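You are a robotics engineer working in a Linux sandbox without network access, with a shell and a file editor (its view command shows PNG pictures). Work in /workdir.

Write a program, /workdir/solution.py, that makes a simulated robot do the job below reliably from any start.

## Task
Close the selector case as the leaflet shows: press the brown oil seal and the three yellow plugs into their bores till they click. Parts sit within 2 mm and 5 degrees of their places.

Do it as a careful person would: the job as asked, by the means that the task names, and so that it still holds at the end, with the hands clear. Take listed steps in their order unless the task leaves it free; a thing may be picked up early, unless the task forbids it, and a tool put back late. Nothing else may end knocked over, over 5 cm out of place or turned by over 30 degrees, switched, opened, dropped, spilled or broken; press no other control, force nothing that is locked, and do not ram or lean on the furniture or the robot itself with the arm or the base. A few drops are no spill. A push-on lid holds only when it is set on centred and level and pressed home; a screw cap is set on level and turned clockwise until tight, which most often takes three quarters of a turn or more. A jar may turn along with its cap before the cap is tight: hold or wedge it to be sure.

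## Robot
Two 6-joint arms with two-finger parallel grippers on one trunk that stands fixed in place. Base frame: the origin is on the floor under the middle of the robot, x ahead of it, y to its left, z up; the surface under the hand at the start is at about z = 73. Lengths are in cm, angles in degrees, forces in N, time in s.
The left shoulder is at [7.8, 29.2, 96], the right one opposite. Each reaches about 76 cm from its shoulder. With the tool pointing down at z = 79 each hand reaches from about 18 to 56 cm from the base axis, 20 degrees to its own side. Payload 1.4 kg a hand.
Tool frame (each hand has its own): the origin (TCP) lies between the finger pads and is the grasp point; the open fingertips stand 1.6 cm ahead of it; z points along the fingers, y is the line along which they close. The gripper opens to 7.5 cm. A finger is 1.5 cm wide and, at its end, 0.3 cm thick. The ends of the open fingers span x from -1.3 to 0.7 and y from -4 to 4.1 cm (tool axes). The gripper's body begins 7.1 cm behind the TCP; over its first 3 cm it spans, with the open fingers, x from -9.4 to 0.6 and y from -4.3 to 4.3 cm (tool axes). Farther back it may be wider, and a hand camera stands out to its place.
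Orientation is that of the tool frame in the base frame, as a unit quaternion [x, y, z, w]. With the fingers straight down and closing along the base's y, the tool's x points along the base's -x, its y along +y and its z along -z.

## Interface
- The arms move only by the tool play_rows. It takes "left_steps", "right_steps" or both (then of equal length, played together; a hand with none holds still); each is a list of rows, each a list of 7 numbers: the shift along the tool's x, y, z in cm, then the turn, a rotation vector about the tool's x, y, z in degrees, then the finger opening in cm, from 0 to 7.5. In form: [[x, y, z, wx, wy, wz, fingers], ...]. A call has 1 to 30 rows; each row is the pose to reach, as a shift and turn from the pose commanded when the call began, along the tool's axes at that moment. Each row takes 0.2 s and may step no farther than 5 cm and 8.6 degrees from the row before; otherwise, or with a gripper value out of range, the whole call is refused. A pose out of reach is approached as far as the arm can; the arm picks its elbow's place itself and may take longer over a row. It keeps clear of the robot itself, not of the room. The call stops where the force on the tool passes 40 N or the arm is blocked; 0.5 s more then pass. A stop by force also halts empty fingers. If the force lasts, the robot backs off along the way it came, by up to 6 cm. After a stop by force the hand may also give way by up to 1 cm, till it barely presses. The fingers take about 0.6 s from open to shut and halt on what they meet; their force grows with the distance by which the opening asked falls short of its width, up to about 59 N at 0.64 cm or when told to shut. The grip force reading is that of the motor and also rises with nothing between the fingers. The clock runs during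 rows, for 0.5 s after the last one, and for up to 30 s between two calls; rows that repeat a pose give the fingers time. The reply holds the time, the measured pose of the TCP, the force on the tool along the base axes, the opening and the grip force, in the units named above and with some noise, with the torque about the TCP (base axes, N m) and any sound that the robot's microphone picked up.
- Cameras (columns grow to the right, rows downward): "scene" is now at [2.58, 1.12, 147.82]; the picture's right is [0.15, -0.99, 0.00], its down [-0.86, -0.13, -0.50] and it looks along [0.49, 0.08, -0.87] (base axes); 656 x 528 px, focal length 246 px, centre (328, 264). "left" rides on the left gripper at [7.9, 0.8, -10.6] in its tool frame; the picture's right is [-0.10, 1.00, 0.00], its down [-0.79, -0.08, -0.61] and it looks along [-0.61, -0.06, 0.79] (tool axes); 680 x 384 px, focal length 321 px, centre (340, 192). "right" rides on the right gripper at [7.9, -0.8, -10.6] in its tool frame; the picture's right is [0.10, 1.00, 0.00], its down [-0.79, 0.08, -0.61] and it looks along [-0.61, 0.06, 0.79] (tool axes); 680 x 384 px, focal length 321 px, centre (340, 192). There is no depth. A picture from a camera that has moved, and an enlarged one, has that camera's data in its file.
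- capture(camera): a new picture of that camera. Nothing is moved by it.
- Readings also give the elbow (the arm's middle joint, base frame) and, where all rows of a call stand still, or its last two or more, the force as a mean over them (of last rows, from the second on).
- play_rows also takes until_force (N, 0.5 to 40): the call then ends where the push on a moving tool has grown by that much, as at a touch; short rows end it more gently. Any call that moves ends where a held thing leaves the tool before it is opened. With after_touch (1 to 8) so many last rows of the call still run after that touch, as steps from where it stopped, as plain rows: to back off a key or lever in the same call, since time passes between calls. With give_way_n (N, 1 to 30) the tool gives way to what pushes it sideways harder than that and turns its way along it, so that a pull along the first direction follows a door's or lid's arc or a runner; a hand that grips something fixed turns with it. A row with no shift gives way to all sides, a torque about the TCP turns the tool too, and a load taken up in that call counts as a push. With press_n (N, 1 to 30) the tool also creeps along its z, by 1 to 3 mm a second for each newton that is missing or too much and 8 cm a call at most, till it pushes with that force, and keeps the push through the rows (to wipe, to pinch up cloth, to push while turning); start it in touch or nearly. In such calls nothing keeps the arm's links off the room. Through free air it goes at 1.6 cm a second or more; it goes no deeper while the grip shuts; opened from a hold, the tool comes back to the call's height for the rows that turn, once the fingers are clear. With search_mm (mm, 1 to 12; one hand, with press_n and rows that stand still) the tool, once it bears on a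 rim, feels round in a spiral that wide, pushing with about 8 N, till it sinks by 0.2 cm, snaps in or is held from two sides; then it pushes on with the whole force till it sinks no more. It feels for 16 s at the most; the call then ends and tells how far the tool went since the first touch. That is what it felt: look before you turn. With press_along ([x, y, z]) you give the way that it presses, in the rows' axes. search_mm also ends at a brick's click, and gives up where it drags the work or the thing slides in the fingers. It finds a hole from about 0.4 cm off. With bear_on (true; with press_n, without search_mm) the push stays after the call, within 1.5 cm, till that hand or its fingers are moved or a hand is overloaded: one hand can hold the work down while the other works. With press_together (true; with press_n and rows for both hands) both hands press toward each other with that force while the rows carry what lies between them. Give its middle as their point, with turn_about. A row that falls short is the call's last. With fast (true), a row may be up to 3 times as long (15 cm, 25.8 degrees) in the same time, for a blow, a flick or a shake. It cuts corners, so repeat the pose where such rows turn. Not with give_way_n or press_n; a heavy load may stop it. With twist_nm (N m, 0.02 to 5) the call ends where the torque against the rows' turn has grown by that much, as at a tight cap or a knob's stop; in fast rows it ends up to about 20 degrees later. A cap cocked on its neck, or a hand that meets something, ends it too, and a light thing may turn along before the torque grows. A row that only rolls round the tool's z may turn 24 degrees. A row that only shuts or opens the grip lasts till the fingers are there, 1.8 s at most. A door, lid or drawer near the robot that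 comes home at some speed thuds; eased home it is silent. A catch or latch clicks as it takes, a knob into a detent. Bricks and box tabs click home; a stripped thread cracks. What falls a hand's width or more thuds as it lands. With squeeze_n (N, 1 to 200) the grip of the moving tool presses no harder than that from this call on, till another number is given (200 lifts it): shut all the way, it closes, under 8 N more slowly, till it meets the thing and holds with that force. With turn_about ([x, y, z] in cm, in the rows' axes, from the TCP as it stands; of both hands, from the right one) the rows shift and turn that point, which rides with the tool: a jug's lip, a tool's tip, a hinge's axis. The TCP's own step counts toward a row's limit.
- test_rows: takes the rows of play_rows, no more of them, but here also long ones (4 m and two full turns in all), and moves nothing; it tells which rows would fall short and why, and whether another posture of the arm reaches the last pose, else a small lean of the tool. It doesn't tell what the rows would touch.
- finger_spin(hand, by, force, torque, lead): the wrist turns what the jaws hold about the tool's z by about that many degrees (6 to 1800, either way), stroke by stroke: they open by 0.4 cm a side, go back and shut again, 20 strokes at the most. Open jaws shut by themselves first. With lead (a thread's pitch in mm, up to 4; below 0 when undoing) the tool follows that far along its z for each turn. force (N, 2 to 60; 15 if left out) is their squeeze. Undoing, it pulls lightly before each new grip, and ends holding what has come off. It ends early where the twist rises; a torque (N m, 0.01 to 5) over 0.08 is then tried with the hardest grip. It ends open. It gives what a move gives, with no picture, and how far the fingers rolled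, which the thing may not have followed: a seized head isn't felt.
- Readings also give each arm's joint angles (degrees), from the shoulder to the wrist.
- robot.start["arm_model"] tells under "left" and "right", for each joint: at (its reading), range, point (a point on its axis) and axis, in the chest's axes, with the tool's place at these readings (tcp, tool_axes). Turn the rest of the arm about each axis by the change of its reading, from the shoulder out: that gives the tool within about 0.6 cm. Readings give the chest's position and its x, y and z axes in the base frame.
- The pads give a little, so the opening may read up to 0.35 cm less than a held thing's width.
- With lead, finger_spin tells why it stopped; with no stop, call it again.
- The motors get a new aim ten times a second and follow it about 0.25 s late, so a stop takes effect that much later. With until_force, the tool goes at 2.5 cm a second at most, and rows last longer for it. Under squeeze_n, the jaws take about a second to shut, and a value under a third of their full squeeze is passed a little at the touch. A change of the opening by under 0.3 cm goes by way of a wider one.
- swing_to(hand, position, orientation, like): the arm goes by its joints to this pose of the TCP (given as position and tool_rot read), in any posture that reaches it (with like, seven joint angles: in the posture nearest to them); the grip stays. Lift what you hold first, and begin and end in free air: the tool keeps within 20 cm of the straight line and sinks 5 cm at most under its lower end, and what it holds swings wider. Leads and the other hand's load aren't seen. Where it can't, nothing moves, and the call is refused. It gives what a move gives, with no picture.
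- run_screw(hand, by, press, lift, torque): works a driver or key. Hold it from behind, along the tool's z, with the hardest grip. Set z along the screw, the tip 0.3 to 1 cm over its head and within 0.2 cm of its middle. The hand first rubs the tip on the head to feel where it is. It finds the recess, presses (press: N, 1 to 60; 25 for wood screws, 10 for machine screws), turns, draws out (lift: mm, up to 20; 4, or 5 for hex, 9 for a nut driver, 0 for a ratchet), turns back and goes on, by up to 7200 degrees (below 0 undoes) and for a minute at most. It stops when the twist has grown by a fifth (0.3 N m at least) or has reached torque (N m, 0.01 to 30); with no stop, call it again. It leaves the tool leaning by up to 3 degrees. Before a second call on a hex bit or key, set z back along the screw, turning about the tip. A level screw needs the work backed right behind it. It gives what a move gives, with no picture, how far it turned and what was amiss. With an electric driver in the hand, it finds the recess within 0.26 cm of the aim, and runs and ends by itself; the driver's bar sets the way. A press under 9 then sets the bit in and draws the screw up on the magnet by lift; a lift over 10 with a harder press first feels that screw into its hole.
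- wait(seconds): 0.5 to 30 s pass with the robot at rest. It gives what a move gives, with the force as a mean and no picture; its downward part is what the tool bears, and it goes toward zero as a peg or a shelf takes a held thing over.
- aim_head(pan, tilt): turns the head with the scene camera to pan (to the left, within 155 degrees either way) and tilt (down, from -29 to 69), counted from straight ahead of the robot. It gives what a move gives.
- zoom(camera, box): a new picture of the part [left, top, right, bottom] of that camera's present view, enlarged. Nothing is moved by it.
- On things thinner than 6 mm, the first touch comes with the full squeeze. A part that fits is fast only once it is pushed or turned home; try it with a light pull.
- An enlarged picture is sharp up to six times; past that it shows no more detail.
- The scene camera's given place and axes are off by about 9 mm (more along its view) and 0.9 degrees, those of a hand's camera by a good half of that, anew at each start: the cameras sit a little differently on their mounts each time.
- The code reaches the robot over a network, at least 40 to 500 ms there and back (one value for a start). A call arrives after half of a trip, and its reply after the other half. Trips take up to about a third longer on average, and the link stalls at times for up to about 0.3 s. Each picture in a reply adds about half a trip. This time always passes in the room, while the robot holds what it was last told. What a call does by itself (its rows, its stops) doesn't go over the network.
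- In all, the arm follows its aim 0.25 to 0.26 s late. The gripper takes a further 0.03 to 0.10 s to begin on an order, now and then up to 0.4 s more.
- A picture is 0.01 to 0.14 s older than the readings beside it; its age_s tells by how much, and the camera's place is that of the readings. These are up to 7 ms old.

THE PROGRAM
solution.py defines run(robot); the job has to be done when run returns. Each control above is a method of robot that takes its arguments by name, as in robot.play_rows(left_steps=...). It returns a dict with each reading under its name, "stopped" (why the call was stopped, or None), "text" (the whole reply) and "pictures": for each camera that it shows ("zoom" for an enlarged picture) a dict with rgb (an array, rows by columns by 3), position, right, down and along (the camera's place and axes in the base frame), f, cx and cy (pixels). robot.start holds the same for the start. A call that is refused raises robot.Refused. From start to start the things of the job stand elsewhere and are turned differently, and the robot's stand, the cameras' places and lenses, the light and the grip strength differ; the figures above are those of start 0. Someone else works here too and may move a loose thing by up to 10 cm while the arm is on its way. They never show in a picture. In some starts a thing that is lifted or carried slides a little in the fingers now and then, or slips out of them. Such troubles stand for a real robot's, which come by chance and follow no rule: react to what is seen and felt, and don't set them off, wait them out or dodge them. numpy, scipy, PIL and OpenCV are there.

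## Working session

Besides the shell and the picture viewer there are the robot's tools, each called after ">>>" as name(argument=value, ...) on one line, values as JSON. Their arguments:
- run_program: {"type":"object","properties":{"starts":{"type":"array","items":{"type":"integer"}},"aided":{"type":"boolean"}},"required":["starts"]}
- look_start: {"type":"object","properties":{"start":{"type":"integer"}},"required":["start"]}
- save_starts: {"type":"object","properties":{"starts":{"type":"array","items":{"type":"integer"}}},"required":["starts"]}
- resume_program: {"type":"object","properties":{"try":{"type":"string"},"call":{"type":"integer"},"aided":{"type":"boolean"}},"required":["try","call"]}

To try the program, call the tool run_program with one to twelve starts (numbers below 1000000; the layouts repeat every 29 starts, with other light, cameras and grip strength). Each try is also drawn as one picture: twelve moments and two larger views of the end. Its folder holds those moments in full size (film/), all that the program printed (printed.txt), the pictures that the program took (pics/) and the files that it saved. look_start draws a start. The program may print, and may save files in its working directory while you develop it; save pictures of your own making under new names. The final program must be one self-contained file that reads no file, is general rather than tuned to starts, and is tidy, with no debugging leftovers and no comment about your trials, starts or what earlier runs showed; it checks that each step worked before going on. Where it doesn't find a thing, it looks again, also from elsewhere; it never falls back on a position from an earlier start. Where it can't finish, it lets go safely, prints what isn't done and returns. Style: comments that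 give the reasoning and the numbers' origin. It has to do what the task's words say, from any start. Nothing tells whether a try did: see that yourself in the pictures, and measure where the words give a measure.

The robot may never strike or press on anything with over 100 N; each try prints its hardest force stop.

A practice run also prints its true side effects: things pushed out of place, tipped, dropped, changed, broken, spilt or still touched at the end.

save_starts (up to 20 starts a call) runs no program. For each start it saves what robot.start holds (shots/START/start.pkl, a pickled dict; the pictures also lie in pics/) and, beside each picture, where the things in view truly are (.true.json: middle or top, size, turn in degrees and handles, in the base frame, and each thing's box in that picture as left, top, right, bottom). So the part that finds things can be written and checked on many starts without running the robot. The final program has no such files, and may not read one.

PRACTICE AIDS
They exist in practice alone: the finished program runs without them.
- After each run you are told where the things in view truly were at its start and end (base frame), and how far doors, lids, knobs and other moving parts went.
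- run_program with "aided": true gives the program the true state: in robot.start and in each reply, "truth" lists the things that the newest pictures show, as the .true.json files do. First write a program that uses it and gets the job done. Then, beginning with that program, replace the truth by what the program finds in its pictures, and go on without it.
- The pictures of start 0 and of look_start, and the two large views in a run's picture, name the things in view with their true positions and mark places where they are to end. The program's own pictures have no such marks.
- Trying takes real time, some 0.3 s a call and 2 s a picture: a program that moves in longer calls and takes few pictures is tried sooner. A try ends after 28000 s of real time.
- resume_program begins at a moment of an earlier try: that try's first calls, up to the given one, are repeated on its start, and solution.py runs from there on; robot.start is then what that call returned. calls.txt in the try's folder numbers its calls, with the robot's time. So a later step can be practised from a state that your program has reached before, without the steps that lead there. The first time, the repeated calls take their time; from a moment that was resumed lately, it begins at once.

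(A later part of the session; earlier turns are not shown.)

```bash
            reply = getattr(self.robot, control)(**arguments)
        except self.robot.Refused as refusal:
            raise Trouble(f"{control} was refused: {refusal}") from None
        self.now.update(reply)
        heard = " ".join(line for line in reply["text"].splitlines() if line.startswith("heard"))
        self.snaps += heard.count("snap") + heard.count("click")
        self.pops += heard.count("pop")
        return reply

    def capture(self, camera):
        return View.of(self.call("capture", camera=camera)["pictures"][camera], self.gain[camera])

    def zoom(self, camera, size, middle, times):
        half = size / np.clip(times, 1, 6) / 2  # past six times a picture shows no more detail
        middle = np.clip(middle, half, size - half)
        box = [int(round(x)) for x in (*(middle - half), *(middle + half))]
        return View.of(self.call("zoom", camera=camera, box=box)["pictures"]["zoom"], self.gain[camera])


class Kinematics:
    """One arm's joints, from the model that the robot gives."""

    JOINTS = [0, 1, 3, 4, 5, 6]  # the model lists a seventh joint, which can't move
    ELBOW = 2

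    def __init__(self, start, side):
        model = start["arm_model"][side]
        chest = pose(nearest_rotation(np.array(start["chest axes"]).T), start["chest position"])
        self.at = np.array(model["at"])[self.JOINTS]
        self.limits = np.array(model["range"])[self.JOINTS]
        self.points = apply(chest, np.array(model["point"])[self.JOINTS])
        self.axes = unit(np.array(model["axis"])[self.JOINTS] @ chest[:3, :3].T)
        self.tool = chest @ pose(nearest_rotation(np.array(model["tool_axes"]).T), model["tcp"])

    def forward(self, q):
        """The tool's pose, and its shift and turn for a degree of each joint."""
        T, points, axes = np.eye(4), [], []
        for axis, point, angle in zip(self.axes, self.points, q - self.at):
            points.append(apply(T, point))
            axes.append(T[:3, :3] @ axis)
            R = rot(axis * angle)
            T = T @ pose(R, point - R @ point)
        T = T @ self.tool
        return T, np.c_[np.radians(np.cross(axes, T[:3, 3] - points)), axes].T

    def solve(self, goal, q):
        """The joint angles near q that reach the goal, or None."""
        weight = np.repeat([1, 1 / 3], 3)  # three degrees count as a centimetre
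        for _ in range(16):
            T, J = self.forward(q)
            miss = weight * np.r_[goal[:3, 3] - T[:3, 3], rotvec(goal[:3, :3] @ T[:3, :3].T)]
            if np.linalg.norm(miss) < 0.003:
                return q
            J = weight[:, None] * J
            step = J.T @ np.linalg.solve(J @ J.T + 1e-4 * np.eye(6), miss)
            q = np.clip(q + step * min(1, 20 / np.abs(step).max()), *self.limits.T)  # short steps keep the posture
        return None


class Arm:
    """One arm. Poses are true ones, in the frame in which the head found the case, unless they are called read."""

    # How far friction leaves each joint behind its aim, as the angle rises and as it falls: aim minus reading at rest.
    LAG = {1: np.array([0.45, 1.65, 0.75, 1.2, 1.0, 0.9]), -1: -np.array([0.45, 2.2, 1.0, 1.3, 1.0, 0.9])}
    RUN_UP = np.array([0.8, 1, 1, 1.2, 1.2, 1.2])  # more than the lag is unsure by, so that each joint does move

    def __init__(self, link, side):
        self.link, self.side = link, side
        self.kin = Kinematics(link.robot.start, side)
        self.base = self.kin.points[0]
        self.opening, self.parked, self.calibrated = 7.5, False, False
        self.held = None  # the pose in the tool of the part that it holds
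        self.shift, self.twist = np.zeros(3), np.eye(3)  # true against read: in place, and as a turn of the tool
        self.command = self.read
        self.lag = dict(self.LAG)
        self.lens = View.of(link.robot.start["pictures"][side])
        self.mount = inv(self.read) @ self.lens.T  # the camera's pose in the tool

    # ---- Where it is

    def reading(self, name):
        return np.array(self.link.now[f"{self.side}_{name}"])

    @property
    def q(self):
        """The joint angles. They come in tenths of a degree, a millimetre at the hand; the position is finer."""
        q = self.reading("joint angles")[Kinematics.JOINTS]
        T, J = self.kin.forward(q)
        return q + J[:3].T @ np.linalg.solve(J[:3] @ J[:3].T + 1e-3 * np.eye(3), self.reading("position") - T[:3, 3])

    @property
    def read(self):
        return self.kin.forward(self.q)[0]

    @property
    def T(self):
        read = self.read
        return pose(read[:3, :3] @ self.twist, read[:3, 3] + self.shift)

    def as_read(self, T):
        return pose(T[:3, :3] @ self.twist.T, T[:3, 3] - self.shift)

    def correct(self, T):
        """The hand was seen to stand at T."""
        read = self.read
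        self.shift, self.twist = T[:3, 3] - read[:3, 3], read[:3, :3].T @ T[:3, :3]

    # ---- What it reaches

    def bearing(self, point):
        return math.degrees(math.atan2(point[1] - self.base[1], point[0] - self.base[0]))

    def joints_for(self, T):
        """Always the posture with the elbow up and the wrist not flipped, so that poses near each other join up."""
        return self.kin.solve(self.as_read(T), np.array([self.bearing(T[:3, 3]), 45.0, 70, 35, 90, 0]))

    def strain(self, T):
        """0 where T is reached at ease, rising as the elbow straightens, infinite out of reach.

        The elbow is straight at 14 degrees; toward there the arm sways and a short way takes a big joint step.
        The 4 degrees from each joint's end leave room for lag and run-up."""
        q = self.joints_for(T)
        if q is None or q[Kinematics.ELBOW] < 30 or np.any(np.abs(q - self.kin.limits.T) < 4):
            return math.inf
        return max(0, 58 - q[Kinematics.ELBOW]) / 8

    def drawn_in(self, T):
        """T, brought as little nearer to the shoulder as reaching it takes; for poses in free air."""
        inward = unit((self.base - T[:3, 3]) * [1, 1, 0])
        for cm in range(25):
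            if self.strain(shifted(T, cm * inward)) < 3:
                return shifted(T, cm * inward)
        raise Trouble(f"a pose is out of the {self.side} arm's reach")

    # ---- Moving

    def arrived(self, reply, command, strict=True):
        """Rows count from the pose last commanded, so that is kept track of; after an early end it is the read one."""
        why = reply["stopped"] or next((line for line in reply["text"].splitlines() if "out of reach" in line), None)
        self.command = self.read if why else command
        if why and strict:
            raise Trouble(f"the {self.side} arm did not arrive: {why}")
        return not why

    def play(self, commands, strict=True, **options):
        """Command these read poses one after the other, in rows well under the limits of 5 cm and 8.6 degrees.

        A call that ends early is a Trouble, unless `strict` is off because the caller measures the outcome."""
        rows, last = [], self.command
        for T in commands:
            D = inv(last) @ T
            move, turn = D[:3, 3], rotvec(D[:3, :3])
            n = max(1, math.ceil(np.linalg.norm(move) / 3), math.ceil(np.linalg.norm(turn) / 6))
            rows += [last @ pose(rot(turn * k / n), move * k / n) for k in range(1, n + 1)]
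            last = T
        for k in range(0, len(rows), 30):
            steps = [inv(self.command) @ T for T in rows[k:k + 30]]
            steps = [[*map(float, D[:3, 3]), *map(float, rotvec(D[:3, :3])), self.opening] for D in steps]
            reply = self.link.call("play_rows", **{f"{self.side}_steps": steps}, **options)
            if not self.arrived(reply, rows[k:k + 30][-1], strict):
                return

    def swing(self, T):
        """Go to T by the joints. Being absolute, this also makes the command known again after a press or a stop."""
        read, q = self.as_read(T), self.joints_for(T)
        if q is None:
            raise Trouble(f"a pose is out of the {self.side} arm's reach")
        reply = self.link.call("swing_to", hand=self.side, like=np.insert(q, 2, 0).tolist(),
                               position=read[:3, 3].tolist(),
                               orientation=Rotation.from_matrix(read[:3, :3]).as_quat().tolist())
        self.parked = False
        self.arrived(reply, read)
        self.link.call("wait", seconds=0.7)  # a picture is older than its readings, so the arm must be still

    def move(self, *poses):
        """Along straight lines; friction leaves it up to 2 cm short."""
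        commands = [self.as_read(T) for T in poses]
        self.play(commands + commands[-1:])

    def settle_at(self, T):
        """Come down on T to within a millimetre or two.

        Where a joint stops depends on the side it comes from. So each one backs off and comes in from a known side,
        aimed past its goal by its lag. What of this goes sideways is done 1.4 cm up, twice the depth of a grip,
        where the fingers clear the part; the rest of the way is straight down."""
        target = self.joints_for(T)
        if target is None:
            raise Trouble(f"a pose is out of the {self.side} arm's reach")
        J = self.kin.forward(target)[1]
        sinking = np.linalg.solve(J.T @ J + 1e-4 * np.eye(6), -J[2])  # degrees for each cm down
        way = np.where(sinking < -0.1, -1, 1)
        lag, backing = (np.where(w > 0, self.lag[1], self.lag[-1]) for w in (way, -way))
        descent = way * np.maximum(way * 1.4 * sinking, 0)
        extra = way * np.maximum(self.RUN_UP - np.abs(descent), 0)
        above = target - descent
        aims = [above + backing] * 2 + [above - extra + backing] * 2
        aims += [above + lag - extra * k / 3 for k in (3, 2, 1, 0)]
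        aims += [target + lag - descent * k / 6 for k in (5, 4, 3, 2, 1, 0, 0, 0)]
        self.play([self.kin.forward(aim)[0] for aim in aims])
        # The lag changes with posture and load, so it follows what is left over. The bound keeps a hand that is
        # held up by something from pushing ever harder: 2 degrees at the shoulder are some 5 N.
        for w in (1, -1):
            learned = self.lag[w] + np.where(way == w, 0.4 * (target - self.q), 0)
            self.lag[w] = np.clip(learned, self.LAG[w] - 2, self.LAG[w] + 2)

    def rise_to(self, z):
        """Straight up, as far as the arm goes. Friction takes up about 1.5 cm of the command."""
        for _ in range(3):
            if self.T[2, 3] < z - 0.5:
                self.play([shifted(self.command, (z + 1.5 - self.T[2, 3]) * UP)] * 2, strict=False)

    def press(self, force, seconds=2.4, **options):
        """Push along the true vertical; the time does for 2 cm of free air and for the force to build up."""
        down = (self.command[:3, :3].T @ self.read[:3, :3] @ self.T[:3, :3].T @ -UP).tolist()
        self.play([self.command] * int(seconds * 5), strict=False, press_n=force, press_along=down, **options)

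    def unload(self):
        """Ease a push off, or the sprung arm would jump as it comes free."""
        self.press(2, 1.6)

    def grip(self, opening):
        self.opening = float(opening)
        self.play([self.command] * 4, strict=False)

    @property
    def loaded(self):
        return self.opening == 0 and self.reading("width") > 0.5

    def holds(self, part):
        """Whether it has the part squarely by its wall; shut pads give by about 0.17 cm."""
        return self.loaded and abs(self.reading("width") - 2 * part.radius + 0.17) < 0.3

    # ---- Its camera

    def look(self, at=None, half=None):
        """A picture; enlarged to `half` cm above and below the point `at` (camera frame)."""
        if self.q[Kinematics.ELBOW] < 38:  # stretched out, the arm sways longer
            self.link.call("wait", seconds=2)
        if at is None:
            view = self.link.capture(self.side)
        else:
            times = self.lens.size[1] / 2 / self.lens.f * at[2] / half
            view = self.link.zoom(self.side, self.lens.size, self.lens.project(at), times)
        view.T = self.T @ self.mount
        return view

    def find_own_fingers(self):
        """The camera sits some 5 mm off its given place (45 pixels at most); the open fingers tell the true one."""
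        guesses = variants(inv(self.mount), (0.92, 0.96, 1, 1.04, 1.08))
        fit = search(self.look(), guesses, finger_outline(7.5), 45, (1, 0.7))
        note("  fingers %.2f" % fit.share) #DBG
        if fit.share > 0.5:
            self.mount = inv(fit.T)
        return fit.share > 0.5
E
cat > src/f_plan.py <<'E'


# ======== Room for the hand

def beads(*corners, radius=0.3):
    """Spheres (x, y, z, radius) strung along a line, 1.2 cm apart at most."""
    corners = np.array(corners, float)
    pieces = [np.linspace(a, b, int(np.linalg.norm(b - a) / 1.2) + 2) for a, b in zip(corners, corners[1:])]
    return np.insert(np.concatenate(pieces), 3, radius, axis=1)


# In the tool frame: the front and back edge of a shut finger; the lower edge of the gripper's body, and the wrist.
FINGER = np.r_[beads((0.35, 0.1, 1.35), (0.35, 0.5, -1), (0.35, 1.8, -4), (0.35, 2.2, -5.9)),
               beads((-0.3, 0.1, 1.35), (-1.5, 0.3, 0.1), (-3.1, 0.8, -3), (-7.5, 2.2, -5.9))]
BODY = np.r_[beads((0.3, 3.7, -7.4), (0.3, -3.7, -7.4), (-9.1, -4, -7.4), (-9.1, 4, -7.4), (0.3, 3.7, -7.4)),
             beads((-4.4, 0, -11), (-4.4, 0, -18), radius=3.3)]


def hand_spheres(arm, opening):
    """The hand as spheres in the tool frame, with the camera, its stalk and its line of sight to the fingertips."""
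    eye, camera = arm.mount[:3, 3], apply(arm.mount, [0, 0, -1.4])  # a 2.2 cm cube behind the lens
    fingers = [(FINGER + [0, opening / 2, 0, 0]) * [1, side, 1, 1] for side in (-1, 1)]
    return np.concatenate([*fingers, BODY, [[*camera, 1.8]], beads(camera, (-1.5, 0, -12), radius=0.7),
                           beads(eye, (0, 0, 1), radius=0)])


class Room:
    """What the hand must keep clear of, as boxes (frame, low corner, high corner)."""

    def __init__(self, case, leaflet):
        self.leaflet, table = leaflet, -CASE_HEIGHT
        self.boxes = [
            (case, (-9.2, -4.7, table), (9.0, 4.35, 0)),  # the case on its feet
            (case, (-12.6, -7.9, table), (11.5, 7.7, table + 1)),  # its plate
            # The job's share of the bench is as wide as the search for parts. Other work or a wall lies beyond.
            (case, (-99, -99, table), (-43, 99, 15)),
            (case, (43, -99, table), (99, 99, 99)),
            # The robot's own shelf and shoulders, with the 2 cm that its controller keeps from them.
            (np.eye(4), (-8, -47, 81), (18.5, 47, 88)),
            (np.eye(4), (-8, -38, 86), (14, 38, 100))]
        if leaflet is not None:
            self.boxes.append((leaflet @ pose(rot([-LEAFLET_LEAN, 0, 0]), [0, 0, 0]), (-21, 0, 0), (21, 10, 31)))

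    def standing(self, eye, seen, part):
        """Where the top of a part that was seen at `seen` is: on the case, on its plate or on the table."""
        places = [at_height(eye, seen, TABLE_Z + part.height)]
        for frame, low, high in self.boxes[1::-1]:
            top = at_height(eye, seen, frame[2, 3] + high[2] + part.height)
            local = apply(inv(frame), top)[:2]
            if np.all((low[:2] < local) & (local < high[:2])):
                places = [top] + places * (high[2] == 0)  # a look over the case may also end behind it
        return min(places, key=lambda top: np.linalg.norm(top - seen))

    def clearance(self, T, spheres, things=(), over_case=False):
        """The least gap between the hand at T and the room; `things` are parts, as (part, pose).

        A hand that works on the case's top is meant to come down to it, so then the case is left out."""
        points, radii, gaps = apply(T, spheres[:, :3]), spheres[:, 3], []
        for frame, low, high in self.boxes[int(over_case):]:
            local = apply(inv(frame), points)
            out = np.maximum(np.array(low) - local, local - high)
            gaps.append(np.linalg.norm(np.maximum(out, 0), axis=1) + np.minimum(out.max(1), 0) - radii)
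        for part, W in things:
            local = points - W[:3, 3]
            out = np.c_[np.hypot(local[:, 0], local[:, 1]) - part.radius, local[:, 2]]
            gaps.append(np.linalg.norm(np.maximum(out, 0), axis=1) - radii)
        return np.concatenate(gaps).min()


def grasp_pose(top, depth, heading, lean, aside=0):
    """The hand's pose whose pads reach `depth` below the point `top`, which lies `aside` of their middle."""
    R = tool_axes(heading, lean)
    # The pads' lowest corner is their front one when leaning forward, else their back one. The point taken lies
    # 0.2 cm inside that corner, so that the pads bear on the part's widest line.
    corner = np.array([np.interp(lean, (-10, 15), (-0.3, 0.45)), aside, 1.6])
    return pose(R, top - (depth - 0.2 * abs(math.sin(math.radians(lean)))) * UP - R @ corner)


def holding(held, top, heading):
    """The hand's pose that has the part it holds (pose `held` in the tool) upright with its top at `top`."""
    R = tool_axes(heading, math.degrees(math.atan2(-held[0, 2], -held[2, 2])))
    R = turn_between(R @ held[:3, 2], UP) @ R
    return pose(R, top - R @ held[:3, 3])


class Grasp(namedtuple("Grasp", "cost arm part W heading lean aside direct")):
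    """How to take the part at W; `direct` tells whether it can go into its bore as it is then held."""

    @property
    def goal(self):
        """Square to the part as it was seen, for the arm's own idea of level is degrees off."""
        standing = pose(turn_between(UP, self.W[:3, 2]), self.W[:3, 3])
        return standing @ grasp_pose(np.zeros(3), self.part.grip, self.heading, self.lean, self.aside)

    @property
    def opening(self):
        """A centimetre to spare on either side, and no more, so as to fit beside other things."""
        return min(7.5, 2 * (self.part.radius + abs(self.aside) + 1))
E
```

```text
(no output)
```

```bash
cd /workdir; ls; wc -l src/*; cat src/a_geo.py src/b_vis.py
```

```text
dev
pics
runs
shots
solution.py
src
src_v1
src_v2
src_v3
src_v4
start0
  103 src/a_geo.py
  215 src/b_vis.py
   95 src/c_models.py
   60 src/d_find.py
  276 src/e_arm.py
   98 src/f_plan.py
  443 src/g_job.py
 1290 total
"""Close the selector case: press the oil seal, the wide plug and the two narrow plugs home, in the leaflet's order.

The parts must meet their bores to about a millimetre, but the arms' readings are off by millimetres and degrees.
So the readings only carry a hand from one look to the next, and everything is placed by what a camera shows:

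1. The head finds the case, the leaflet and the loose parts. The case's pose is the frame for all that follows.
2. A hand takes the part under its own camera, measures how it holds it, and brings it over the bore. It corrects
   itself against the case's outline till part and bore are in line.
3. It presses, listens for the click, lets go and measures how deep the part sits. A part that has not clicked or
   stands proud is pushed home with the fingertips.

Lengths are in cm, angles in degrees, forces in N. A pose is a 4 x 4 matrix.
"""

import math
from collections import namedtuple
from functools import cache
from itertools import product

import cv2
import numpy as np
from scipy.ndimage import map_coordinates
from scipy.spatial.transform import Rotation


# ======== Geometry

UP = np.array([0.0, 0.0, 1.0])


def unit(v):
    v = np.asarray(v, float)
    return v / np.linalg.norm(v, axis=-1, keepdims=True)


def rot(degrees):
    """The rotation matrix of a rotation vector."""
    return cv2.Rodrigues(np.radians(np.asarray(degrees, float)))[0]


def rotvec(R):
    return np.degrees(Rotation.from_matrix(R).as_rotvec())


def angle_between(a, b):
    return math.degrees(math.atan2(np.linalg.norm(np.cross(a, b)), a @ b))


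def turn_between(a, b):
    """The shortest rotation that takes direction a to direction b."""
    axis = np.cross(a, b)
    return rot(axis / max(np.linalg.norm(axis), 1e-9) * angle_between(a, b))


def nearest_rotation(M):
    """Axes come rounded, so they are made square again."""
    u, _, vt = np.linalg.svd(np.asarray(M, float))
    return u @ vt


def pose(R, p):
    T = np.eye(4)
    T[:3, :3], T[:3, 3] = R, p
    return T


def inv(T):
    return pose(T[:3, :3].T, -T[:3, :3].T @ T[:3, 3])


def apply(T, points):
    return np.asarray(points, float) @ T[:3, :3].T + T[:3, 3]


def shifted(T, by):
    return pose(T[:3, :3], T[:3, 3] + by)


def upright(point):
    return pose(np.eye(3), point)


def apart(A, B):
    return np.linalg.norm((A - B)[:3, 3])


def level_distance(a, b):
    return np.linalg.norm((a - b)[:2])


def at_height(eye, point, z):
    """Where the line of sight from `eye` through `point` has the height z."""
    return eye + (point - eye) * (z - eye[2]) / (point[2] - eye[2])


def levelled(T, eye, z):
    """A thing seen at T, put level and at the height z, which is known better than the camera's place."""
    return pose(turn_between(T[:3, 2], UP) @ T[:3, :3], at_height(eye, T[:3, 3], z))


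def tool_axes(heading, lean):
    """The fingers lean from straight down toward `heading`, and close level."""
    return rot([0, 0, heading]) @ rot([0, -lean, 0]) @ np.diag([-1.0, 1.0, -1.0])


# ======== Fitting an outline to a picture
# There is no depth, but every thing's size is known: the pose at which its edges match the picture gives all six axes.

# Weights of red, green and blue. The coloured layers are blind to grey, and so to the shadows on table and case.
LAYERS = {"grey": np.array([1, 1, 1]) / 3, "yellow": np.array([0.5, 0.5, -1]), "brown": np.array([2, -1, -1])}

# Points on a thing's edges, the edge's direction there, and the layer that shows the edge.
# Seen along the direction, that layer is higher on the left than on the right.
Outline = namedtuple("Outline", "points tangents layer")

# A pose in the camera's frame, and the share of the outline that lies on an edge there. Shadow and fingers hide
# some edges, so a right pose has from a half upward; clutter matches about a third at the most.
Fit = namedtuple("Fit", "T share")


class View:
    """One picture and its camera's pose T; `gain` is that camera's colour cast."""

    def __init__(self, rgb, f, centre, T, gain):
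        self.rgb, self.f, self.centre, self.T, self.gain = rgb, f, np.asarray(centre, float), T, gain
        self.size = np.array(rgb.shape[1::-1])
        self.layers = {}

    @classmethod
    def of(cls, picture, gain=None):
        rgb = np.asarray(picture["rgb"], np.float32)
        if gain is None:  # table and walls are grey, so the median colour is the cast
            some = rgb[::4, ::4].reshape(-1, 3) + 1
            gain = np.median(some / some.mean(1, keepdims=True), 0)
        axes = nearest_rotation(np.array([picture[k] for k in ("right", "down", "along")]).T)
        # The given centre counts from the picture's corner, arrays from the first pixel's middle.
        centre = picture["cx"] - 0.5, picture["cy"] - 0.5
        return cls(rgb, float(picture["f"]), centre, pose(axes, picture["position"]), gain)

    @property
    def eye(self):
        return self.T[:3, 3]

    def layer(self, name):
        if name not in self.layers:
            weights = np.float32(LAYERS[name] / self.gain)
            self.layers[name] = cv2.GaussianBlur(self.rgb @ weights, (0, 0), 0.8)  # against the grain
        return self.layers[name]

    def project(self, points):
        return self.centre + self.f * points[..., :2] / np.maximum(points[..., 2:], 0.1)

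    def rays(self, pixels):
        xy = (np.asarray(pixels, float) - self.centre) / self.f
        return np.concatenate([xy, np.ones_like(xy[..., :1])], -1)

    def inside(self, pixels, border=2):
        return np.all((pixels >= border) & (pixels < self.size - 1 - border), -1)

    def squared_to(self, plane, half, px_per_cm):
        """The picture as taken from the same spot straight down on `plane`: there a flat shape looks alike anywhere."""
        T = pose(plane[:3, :3] @ np.diag([1.0, -1.0, -1.0]), self.eye)
        middle = apply(inv(T), plane[:3, 3])
        n = int(2 * half * px_per_cm)
        f, centre = px_per_cm * middle[2], n / 2 - px_per_cm * middle[:2]
        flat = View(np.empty((n, n, 3)), f, centre, T, self.gain)
        rays = flat.rays(np.dstack(np.meshgrid(np.arange(n), np.arange(n))))
        source = np.float32(self.project(100 * rays @ T[:3, :3].T @ self.T[:3, :3]))
        flat.rgb = cv2.remap(self.rgb, source, None, cv2.INTER_LINEAR)
        return flat


def arc(x, y, z, r, count, start=0, span=360, layer="grey", way=1):
    """An arc whose inside is the higher side; with way -1, the lower."""
    a = np.radians(start + (np.arange(count) + 0.5) / count * span)
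    points = np.c_[x + r * np.cos(a), y + r * np.sin(a), np.zeros(count) + z]
    return Outline(points, way * np.c_[-np.sin(a), np.cos(a), np.zeros(count)], np.full(count, layer, "U6"))


def stretch(a, b, count, layer="grey"):
    a, b = np.array(a, float), np.array(b, float)
    points = a + ((np.arange(count) + 0.5) / count)[:, None] * (b - a)
    return Outline(points, np.tile(unit(b - a), (count, 1)), np.full(count, layer, "U6"))


def joined(pieces):
    return Outline(*(np.concatenate(column) for column in zip(*pieces)))


def only(outline, chosen):
    return Outline(*(column[chosen] for column in outline))


def drawn(view, T, outline):
    """Where the outline's points fall in the picture, and the way its layer should rise there."""
    pixels = view.project(apply(T, outline.points))
    step = view.project(apply(T, outline.points + 0.01 * outline.tangents)) - pixels
    return pixels, unit(np.c_[step[:, 1], -step[:, 0]] + 1e-12)


def silhouettes(view, solids):
    """A mask of the convex solids (corner points, camera frame), three pixels wider all round for the blur."""
    mask = np.zeros(view.size[::-1], np.uint8)
    for corners in solids:
        hull = cv2.convexHull(np.int32(np.clip(view.project(corners), -9999, 9999)))
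        cv2.fillConvexPoly(mask, hull, 1)
        cv2.polylines(mask, [hull], True, 1, 6)
    return mask > 0


def covered(view, T, outline, solids):
    column, row = np.int32(np.clip(drawn(view, T, outline)[0], 0, view.size - 1)).T
    return silhouettes(view, solids)[row, column]


def painted_over(view, solids):
    """The view with these solids (base frame) in the table's grey."""
    rgb = view.rgb.copy()
    rgb[silhouettes(view, [apply(inv(view.T), corners) for corners in solids])] = np.median(rgb) * view.gain
    return View(rgb, view.f, view.centre, view.T, view.gain)


def find_edges(view, outline, pixels, normals, reach):
    """For each point the best rise within `reach` pixels along its normal: its offset and its steepness."""
    s = np.arange(-reach - 1, reach + 1.01, 0.5)
    profile = np.zeros((len(pixels), len(s)))
    for name in set(outline.layer):
        k = outline.layer == name
        for side in (-1.5, 0, 1.5):  # three lines side by side average out the grain
            at = pixels[k] + side * normals[k, ::-1] * [-1, 1]
            at = at[:, None] + s[:, None] * normals[k, None]
            profile[k] += map_coordinates(view.layer(name), [at[..., 1], at[..., 0]], order=1, mode="nearest") / 3
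    rise = (profile[:, 3:] + profile[:, 2:-1] - profile[:, 1:-2] - profile[:, :-3]) / 2
    s = (s[2:-3] + s[3:-2]) / 2
    before, here, after = rise[:, :-2], rise[:, 1:-1], rise[:, 2:]
    peak = (here >= before) & (here >= after) & (here > 0)
    merit = np.sqrt(np.where(peak, here, 0)) * np.exp(-(s / reach) ** 2)  # a faint edge near by beats a far one
    k = np.arange(len(pixels)), merit.argmax(1)
    curve = np.minimum(before[k] - 2 * here[k] + after[k], -1e-6)
    offset = s[k[1]] + np.clip(0.25 * (before[k] - after[k]) / curve, -0.5, 0.5)  # the top of a parabola
    return offset, np.where(peak[k] & view.inside(pixels), here[k], 0)


def solve_pose(view, T, points, targets, normals, scale, prior, sigma):
    """Gauss-Newton for the pose that puts each point on its edge; points over `scale` pixels off count little.

    `sigma` tells how far (cm, degrees) it may plausibly be from the pose `prior`."""
    stiffness = (scale / np.repeat(sigma, 3)) ** 2
    for _ in range(6):
        X = apply(T, points)
        miss = np.sum((view.project(X) - targets) * normals, 1)
        slope = view.f * np.c_[normals, -np.sum(normals * X[:, :2], 1) / X[:, 2]] / X[:, 2:]
        J = np.c_[slope, np.radians(np.cross(X - T[:3, 3], slope))]
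        weight = 1 / (1 + (miss / scale) ** 2)
        off = np.r_[T[:3, 3] - prior[:3, 3], rotvec(T[:3, :3] @ prior[:3, :3].T)]
        step = -np.linalg.solve(J.T * weight @ J + np.diag(stiffness), J.T @ (weight * miss) + stiffness * off)
        T = pose(rot(step[3:]) @ T[:3, :3], T[:3, 3] + step[:3])
    return T, miss


def refine(view, T, outline, sigma, reaches=(3, 2, 2)):
    """Pull the outline onto the picture's edges, looking for them within each of `reaches` pixels in turn."""
    prior = T
    for reach in reaches:
        pixels, normals = drawn(view, T, outline)
        offset, steepness = find_edges(view, outline, pixels, normals, reach)
        ok = steepness > 1.5  # grey levels a pixel; the smoothed grain stays below that
        if ok.sum() < 20:
            return Fit(T, 0.0)
        targets = pixels + offset[:, None] * normals
        T, miss = solve_pose(view, T, outline.points[ok], targets[ok], normals[ok], max(0.4, reach / 5), prior, sigma)
    in_view = max(view.inside(pixels).sum(), 0.6 * len(pixels))  # a mere corner of a thing proves nothing
    return Fit(T, np.sum(np.abs(miss) < 0.8) / in_view)


def best(fits):
    return max(fits, key=lambda fit: fit.share)


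def search(view, guesses, outline, reach, sigma, refined=3):
    """Slide the outline, drawn at each guessed pose, by up to `reach` pixels; refine the best few matches."""
    # Shrunk till the thing is some 70 pixels wide, the match forgives a few percent in shape.
    shrink = np.clip(np.ptp(drawn(view, guesses[0], outline)[0], axis=0).max() / 70, 1, 16)
    names = sorted(set(outline.layer))
    fields = []
    for name in names:
        small = cv2.resize(view.layer(name), None, fx=1 / shrink, fy=1 / shrink, interpolation=cv2.INTER_AREA)
        slope = np.dstack([cv2.Sobel(small, cv2.CV_32F, *d, scale=1 / 8) for d in ((1, 0), (0, 1))])
        # Above 4 levels a pixel, only an edge's direction counts: the light differs from start to start.
        fields.append(cv2.GaussianBlur(slope / (np.linalg.norm(slope, axis=2, keepdims=True) + 4), (0, 0), 0.7))
    field, r = np.dstack(fields), int(reach / shrink) + 1
    matches = []
    for T in guesses:
        pixels, normals = drawn(view, T, outline)
        near = view.inside(pixels, -reach)
        if near.sum() < 20:
            continue
        cells = np.round((pixels[near] + 0.5) / shrink - 0.5).astype(int)
        low, size = cells.min(0), np.ptp(cells, axis=0) + 1
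        stamp = np.zeros((size[1], size[0], field.shape[2]), np.float32)
        column = 2 * np.searchsorted(names, outline.layer[near])
        for k in (0, 1):
            np.add.at(stamp, (cells[:, 1] - low[1], cells[:, 0] - low[0], column + k), normals[near, k])
        window = cv2.warpAffine(field, np.float32([[1, 0, r - low[0]], [0, 1, r - low[1]]]), tuple(size + 2 * r))
        _, score, _, at = cv2.minMaxLoc(cv2.matchTemplate(window, stamp, cv2.TM_CCORR))
        matches.append((score, T, pixels + (np.array(at) - r) * shrink, normals))
    fits = [Fit(guesses[0], 0.0)]
    for _, T, targets, normals in sorted(matches, key=lambda match: -match[0])[:refined]:
        middle = view.project(T[:3, 3]) + np.mean(targets - drawn(view, T, outline)[0], 0)
        T = pose(T[:3, :3], view.rays(middle) * T[2, 3])
        T, _ = solve_pose(view, T, outline.points, targets, normals, 3 * shrink, T, (10, sigma[1]))
        fits.append(refine(view, T, outline, sigma, (round(2 * shrink + 2), round(shrink + 2), 3, 2, 2)))
    return best(fits)


def variants(T, scales, rolls=(0,)):
    """The pose nearer and farther, and rolled about the line of sight; sliding in the picture covers neither."""
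    return [pose(rot(unit(T[:3, 3]) * roll) @ T[:3, :3], T[:3, 3] * scale) for scale in scales for roll in rolls]
```

```bash
cd /workdir; cat src/c_models.py src/d_find.py
```

```text
# ======== The things' shapes, as measured in enlarged pictures from several sides

TABLE_Z = 73.0  # from the task; it only sets the level of the case's frame, against which the hands correct themselves
CASE_HEIGHT = 7.5  # its top above the table
LEAFLET_LEAN = 29

# The case's frame lies in the middle of its top, x from the seal's end to the plugs' end, y away from its label.
BORES = {"seal": (-5.093, 0.102, 2.031), "wide": (0.922, -1.899, 1.326),  # x, y and the mouth's radius
         "far": (3.53, 2.106, 0.924), "near": (5.335, -2.105, 0.924)}

# A part's frame lies in the middle of its top. `head` is the height of its full-width wall, `rim` holds the radii of
# the rings on its top, and `depth` is how much of it ends in the bore. `grip` is how far down the wall the pads reach:
# a plug's head leaves 0.3 cm under the fingertips. Of the seal only 0.6 cm stay out, so there the fingertips
# come to rest on the case about when it is home, and it mostly takes a second push to click.
Part = namedtuple("Part", "name layer radius height head chamfer rim depth grip")
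SEAL = Part("oil seal", "brown", 2.0, 1.2, 1.08, 0.055, (1.621, 1.852), 0.6, 0.55)
WIDE = Part("wide plug", "yellow", 1.7, 1.7, 1.01, 0.09, (1.477,), 0.7, 0.68)
NARROW = Part("narrow plug", "yellow", 1.25, 1.7, 1.01, 0.08, (1.027,), 0.7, 0.68)

# The leaflet's order. Of the two narrow bores the far one comes first, so that no plug stands in the camera's way.
STEPS = [(SEAL, "seal"), (WIDE, "wide"), (NARROW, "far"), (NARROW, "near")]

# Corners of one finger's pad and of its back in the tool frame, with the fingers shut.
PAD = [(0.65, 0, 1.6), (-0.454, 0, 1.6), (-1.726, 0, 0.143), (-3.344, 0, -3.0)]
BACK = [(0.65, 0.314, 1.4), (0.65, 0.779, -1.041), (0.65, 2.065, -4.0)]


def case_outline():
    """The edges of the case's top, which is brighter than its holes and its sides."""
    pieces = [arc(x, y, 0, r, int(50 * r), way=-1) for x, y, r in BORES.values()]
    for x, y, start in ((-8.092, 3.722, 30), (8.146, 3.704, -60), (-8.112, -3.495, 140), (8.145, -3.913, -130)):
        pieces += [arc(x, y, 0, 0.328, 20, way=-1), arc(x, y, 0, 0.893, 25, start, 190)]  # the lugs
    for x0, x1, y0, y1 in ((-1.885, 0.129, 0.498, 3.314), (0.524, 1.833, 0.495, 3.312),
                           (5.227, 6.845, 0.085, 3.305), (-2.293, -1.083, -3.809, -1.698)):
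        c = 0.36  # the pockets' round corners are left out
        pieces += [stretch((x1 - c, y0, 0), (x0 + c, y0, 0), 8), stretch((x1, y1 - c, 0), (x1, y0 + c, 0), 16),
                   stretch((x0 + c, y1, 0), (x1 - c, y1, 0), 8), stretch((x0, y0 + c, 0), (x0, y1 - c, 0), 16)]
    pieces += [stretch((-3.3, -4.507, 0), (6.1, -4.507, 0), 50), stretch((6.1, 4.309, 0), (-3.3, 4.309, 0), 50),
               stretch((7.74, -2.5, 0), (7.74, 2.4, 0), 30), arc(-5.072, 0.1, 0, 4.218, 30, 150, 60)]
    return joined(pieces)


def leaflet_outline():
    """Lower and side edges of the leaflet, 42 cm wide, which leans back; x along its foot, y behind it."""
    up = rot([-LEAFLET_LEAN, 0, 0]) @ [0, 0, 22]
    left, right = np.array([-21.0, 0, 0]), np.array([21.0, 0, 0])
    return joined([stretch(left + up, left, 40), stretch(left, right, 100), stretch(right, right + up, 40)])


CASE, LEAFLET = case_outline(), leaflet_outline()


def facing(T):
    """The same round thing (camera frame), with its x turned toward the camera."""
    y = unit(np.cross(T[:3, 3], T[:3, 2]))
    return pose(np.c_[np.cross(y, T[:3, 2]), y, T[:3, 2]], T[:3, 3])


def part_outline(part, T, sunk=0):
    """A part's edges as they show at the pose T, which faces the camera; `sunk` cm of it are in a bore."""
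    eye, R, head = inv(T)[:3, 3], part.radius, min(part.head, part.height - sunk)
    ring = arc(0, 0, 0, 1, 96, layer=part.layer)
    # The silhouette is, all round, the corner of the profile that stands out the most.
    profile = np.array([(R - part.chamfer, 0), (R, -part.chamfer), (R, -head)])
    r, z = profile[np.argmax((profile[:, 0] - ring.points[:, :1] * eye[0]) / (eye[2] - profile[:, 1]), 1)].T
    pieces = [ring._replace(points=np.c_[ring.points[:, :2] * r[:, None], z])]
    if eye[0] > 2 * R:  # seen from aside, the wall has two straight edges, where the line of sight grazes it
        x = R * R / eye[0]
        y = math.sqrt(R * R - x * x)
        top, bottom = -0.2, 0.1 - head
        pieces += [stretch((x, y, bottom), (x, y, top), 14, part.layer),
                   stretch((x, -y, top), (x, -y, bottom), 14, part.layer)]
    pieces.append(arc(0, 0, 0, part.rim[0], 72, way=-1))  # inside the rim it is darker
    if part is SEAL:  # its rim is a grey band
        pieces += [arc(0, 0, 0, part.rim[1], 72), arc(0, 0, 0, part.rim[0], 48, layer="brown")]
    return joined(pieces)


def part_solid(part, T):
    return apply(T, np.concatenate([arc(0, 0, z, part.radius, 16).points for z in (0, -part.head)]))


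def finger_outline(opening):
    """The edges of both dark fingers in the tool frame."""
    one = joined([stretch(PAD[0], PAD[1], 10), stretch(PAD[1], PAD[2], 14), stretch(PAD[2], PAD[3], 24),
                  stretch(BACK[1], BACK[0], 20), stretch(BACK[2], BACK[1], 24),
                  stretch((0.65, 0.22, 1.54), (0.65, 0.04, 1.54), 6)])
    points = one.points + [0, opening / 2, 0]
    return joined([Outline(points * [1, s, 1], -one.tangents * [s, 1, s], one.layer) for s in (1, -1)])


def finger_solids(opening, T):
    return [apply(T, (np.array(PAD + BACK) + [0, opening / 2, 0]) * [1, s, 1]) for s in (1, -1)]


# ======== Finding the things

def find_case(view, heading):
    """The case (camera frame), turned any way, within 35 cm of the middle of the arms' reach toward `heading`."""
    middle = rot([0, 0, heading]) @ [52, 0, TABLE_Z + CASE_HEIGHT]
    flat = view.squared_to(upright(middle), 42, 4)
    guesses = [inv(flat.T) @ pose(rot([0, 0, yaw]), middle) for yaw in range(0, 360, 6)]
    rough = search(flat, guesses, CASE, 35 * 4, (1, 1))
    return refine(view, inv(view.T) @ flat.T @ rough.T, CASE, (3, 2))


def find_leaflet(view, case):
    """The middle of the leaflet's lower edge (base frame), looked for behind the case."""
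    plane = case @ upright([0, 18, -CASE_HEIGHT])
    flat = view.squared_to(plane, 45, 3)
    guesses = [inv(flat.T) @ plane @ pose(rot([0, 0, yaw]), [x, 0, 0])
               for yaw in range(-24, 25, 3) for x in (-12, 0, 12)]
    fit = search(flat, guesses, LEAFLET, 50, (2, 1), refined=6)
    return fit._replace(T=flat.T @ fit.T)


def coloured_spots(view, case):
    """Yellow and brown spots of about a part's size within 42 cm of the case, as (layer, place on the table)."""
    plane, px_per_cm = shifted(case, [0, 0, SEAL.height - CASE_HEIGHT]), 5
    flat = view.squared_to(plane, 42, px_per_cm)
    grey = flat.layer("grey") + 10  # as a share of the brightness, a colour is the same in any light
    yellow, brown = flat.layer("yellow") / grey, flat.layer("brown") / grey
    # Bare table stays under 0.1 in `brown`; the seal is at 0.3 and more, the plugs are at 0.7.
    mask = cv2.morphologyEx(np.uint8(brown > 0.2), cv2.MORPH_CLOSE, np.ones((3, 3)))
    count, labels, stats, middles = cv2.connectedComponentsWithStats(mask)
    spots = []
    for k in range(1, count):
        if 1 < stats[k, cv2.CC_STAT_AREA] / px_per_cm ** 2 < 40:  # from a half hidden plug to two parts that touch
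            layer = "yellow" if yellow[labels == k].sum() > 0.55 * brown[labels == k].sum() else "brown"
            spots.append((layer, apply(flat.T, flat.rays(middles[k]) * (flat.T[2, 3] - plane[2, 3]))))
    return spots


def fit_part(view, part, T, doubt, tilt, sunk=0, neighbours=()):
    """A part within about `doubt` cm of the pose T (camera frame), whose axis is known to about `tilt` degrees."""
    def outline(T):  # against a neighbour of its own colour, a part has no silhouette
        edges = part_outline(part, T, sunk)
        return only(edges, (edges.layer == "grey") | ~covered(view, T, edges, neighbours))

    found = Fit(T, 0.0)
    # From a wrong tilt the fit mixes up the close edges of the rim, so other tilts are tried till it is good.
    for lean in tilt / 2 * np.array([(0, 0, 0), (0, 1, 0), (0, -1, 0), (1, 0, 0), (-1, 0, 0)]):
        start = facing(facing(T) @ pose(rot(lean), [0, 0, 0]))
        stayed = refine(view, start, outline(start), (0.5, tilt), (4, 3, 2))
        guesses = variants(start, (0.82, 0.88, 0.94, 1, 1.07, 1.14, 1.22))
        moved = search(view, guesses, part_outline(part, start, sunk), doubt * view.f / T[2, 3], (3, tilt))
        for rough in facing(stayed.T), facing(moved.T):
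            fit = refine(view, rough, outline(rough), (1, tilt))
            if apart(fit.T, T) < 1 + 2 * doubt:  # farther off, it is another part of the same kind
                found = best([found, fit])
        if found.share > 0.65:
            break
    return found
```

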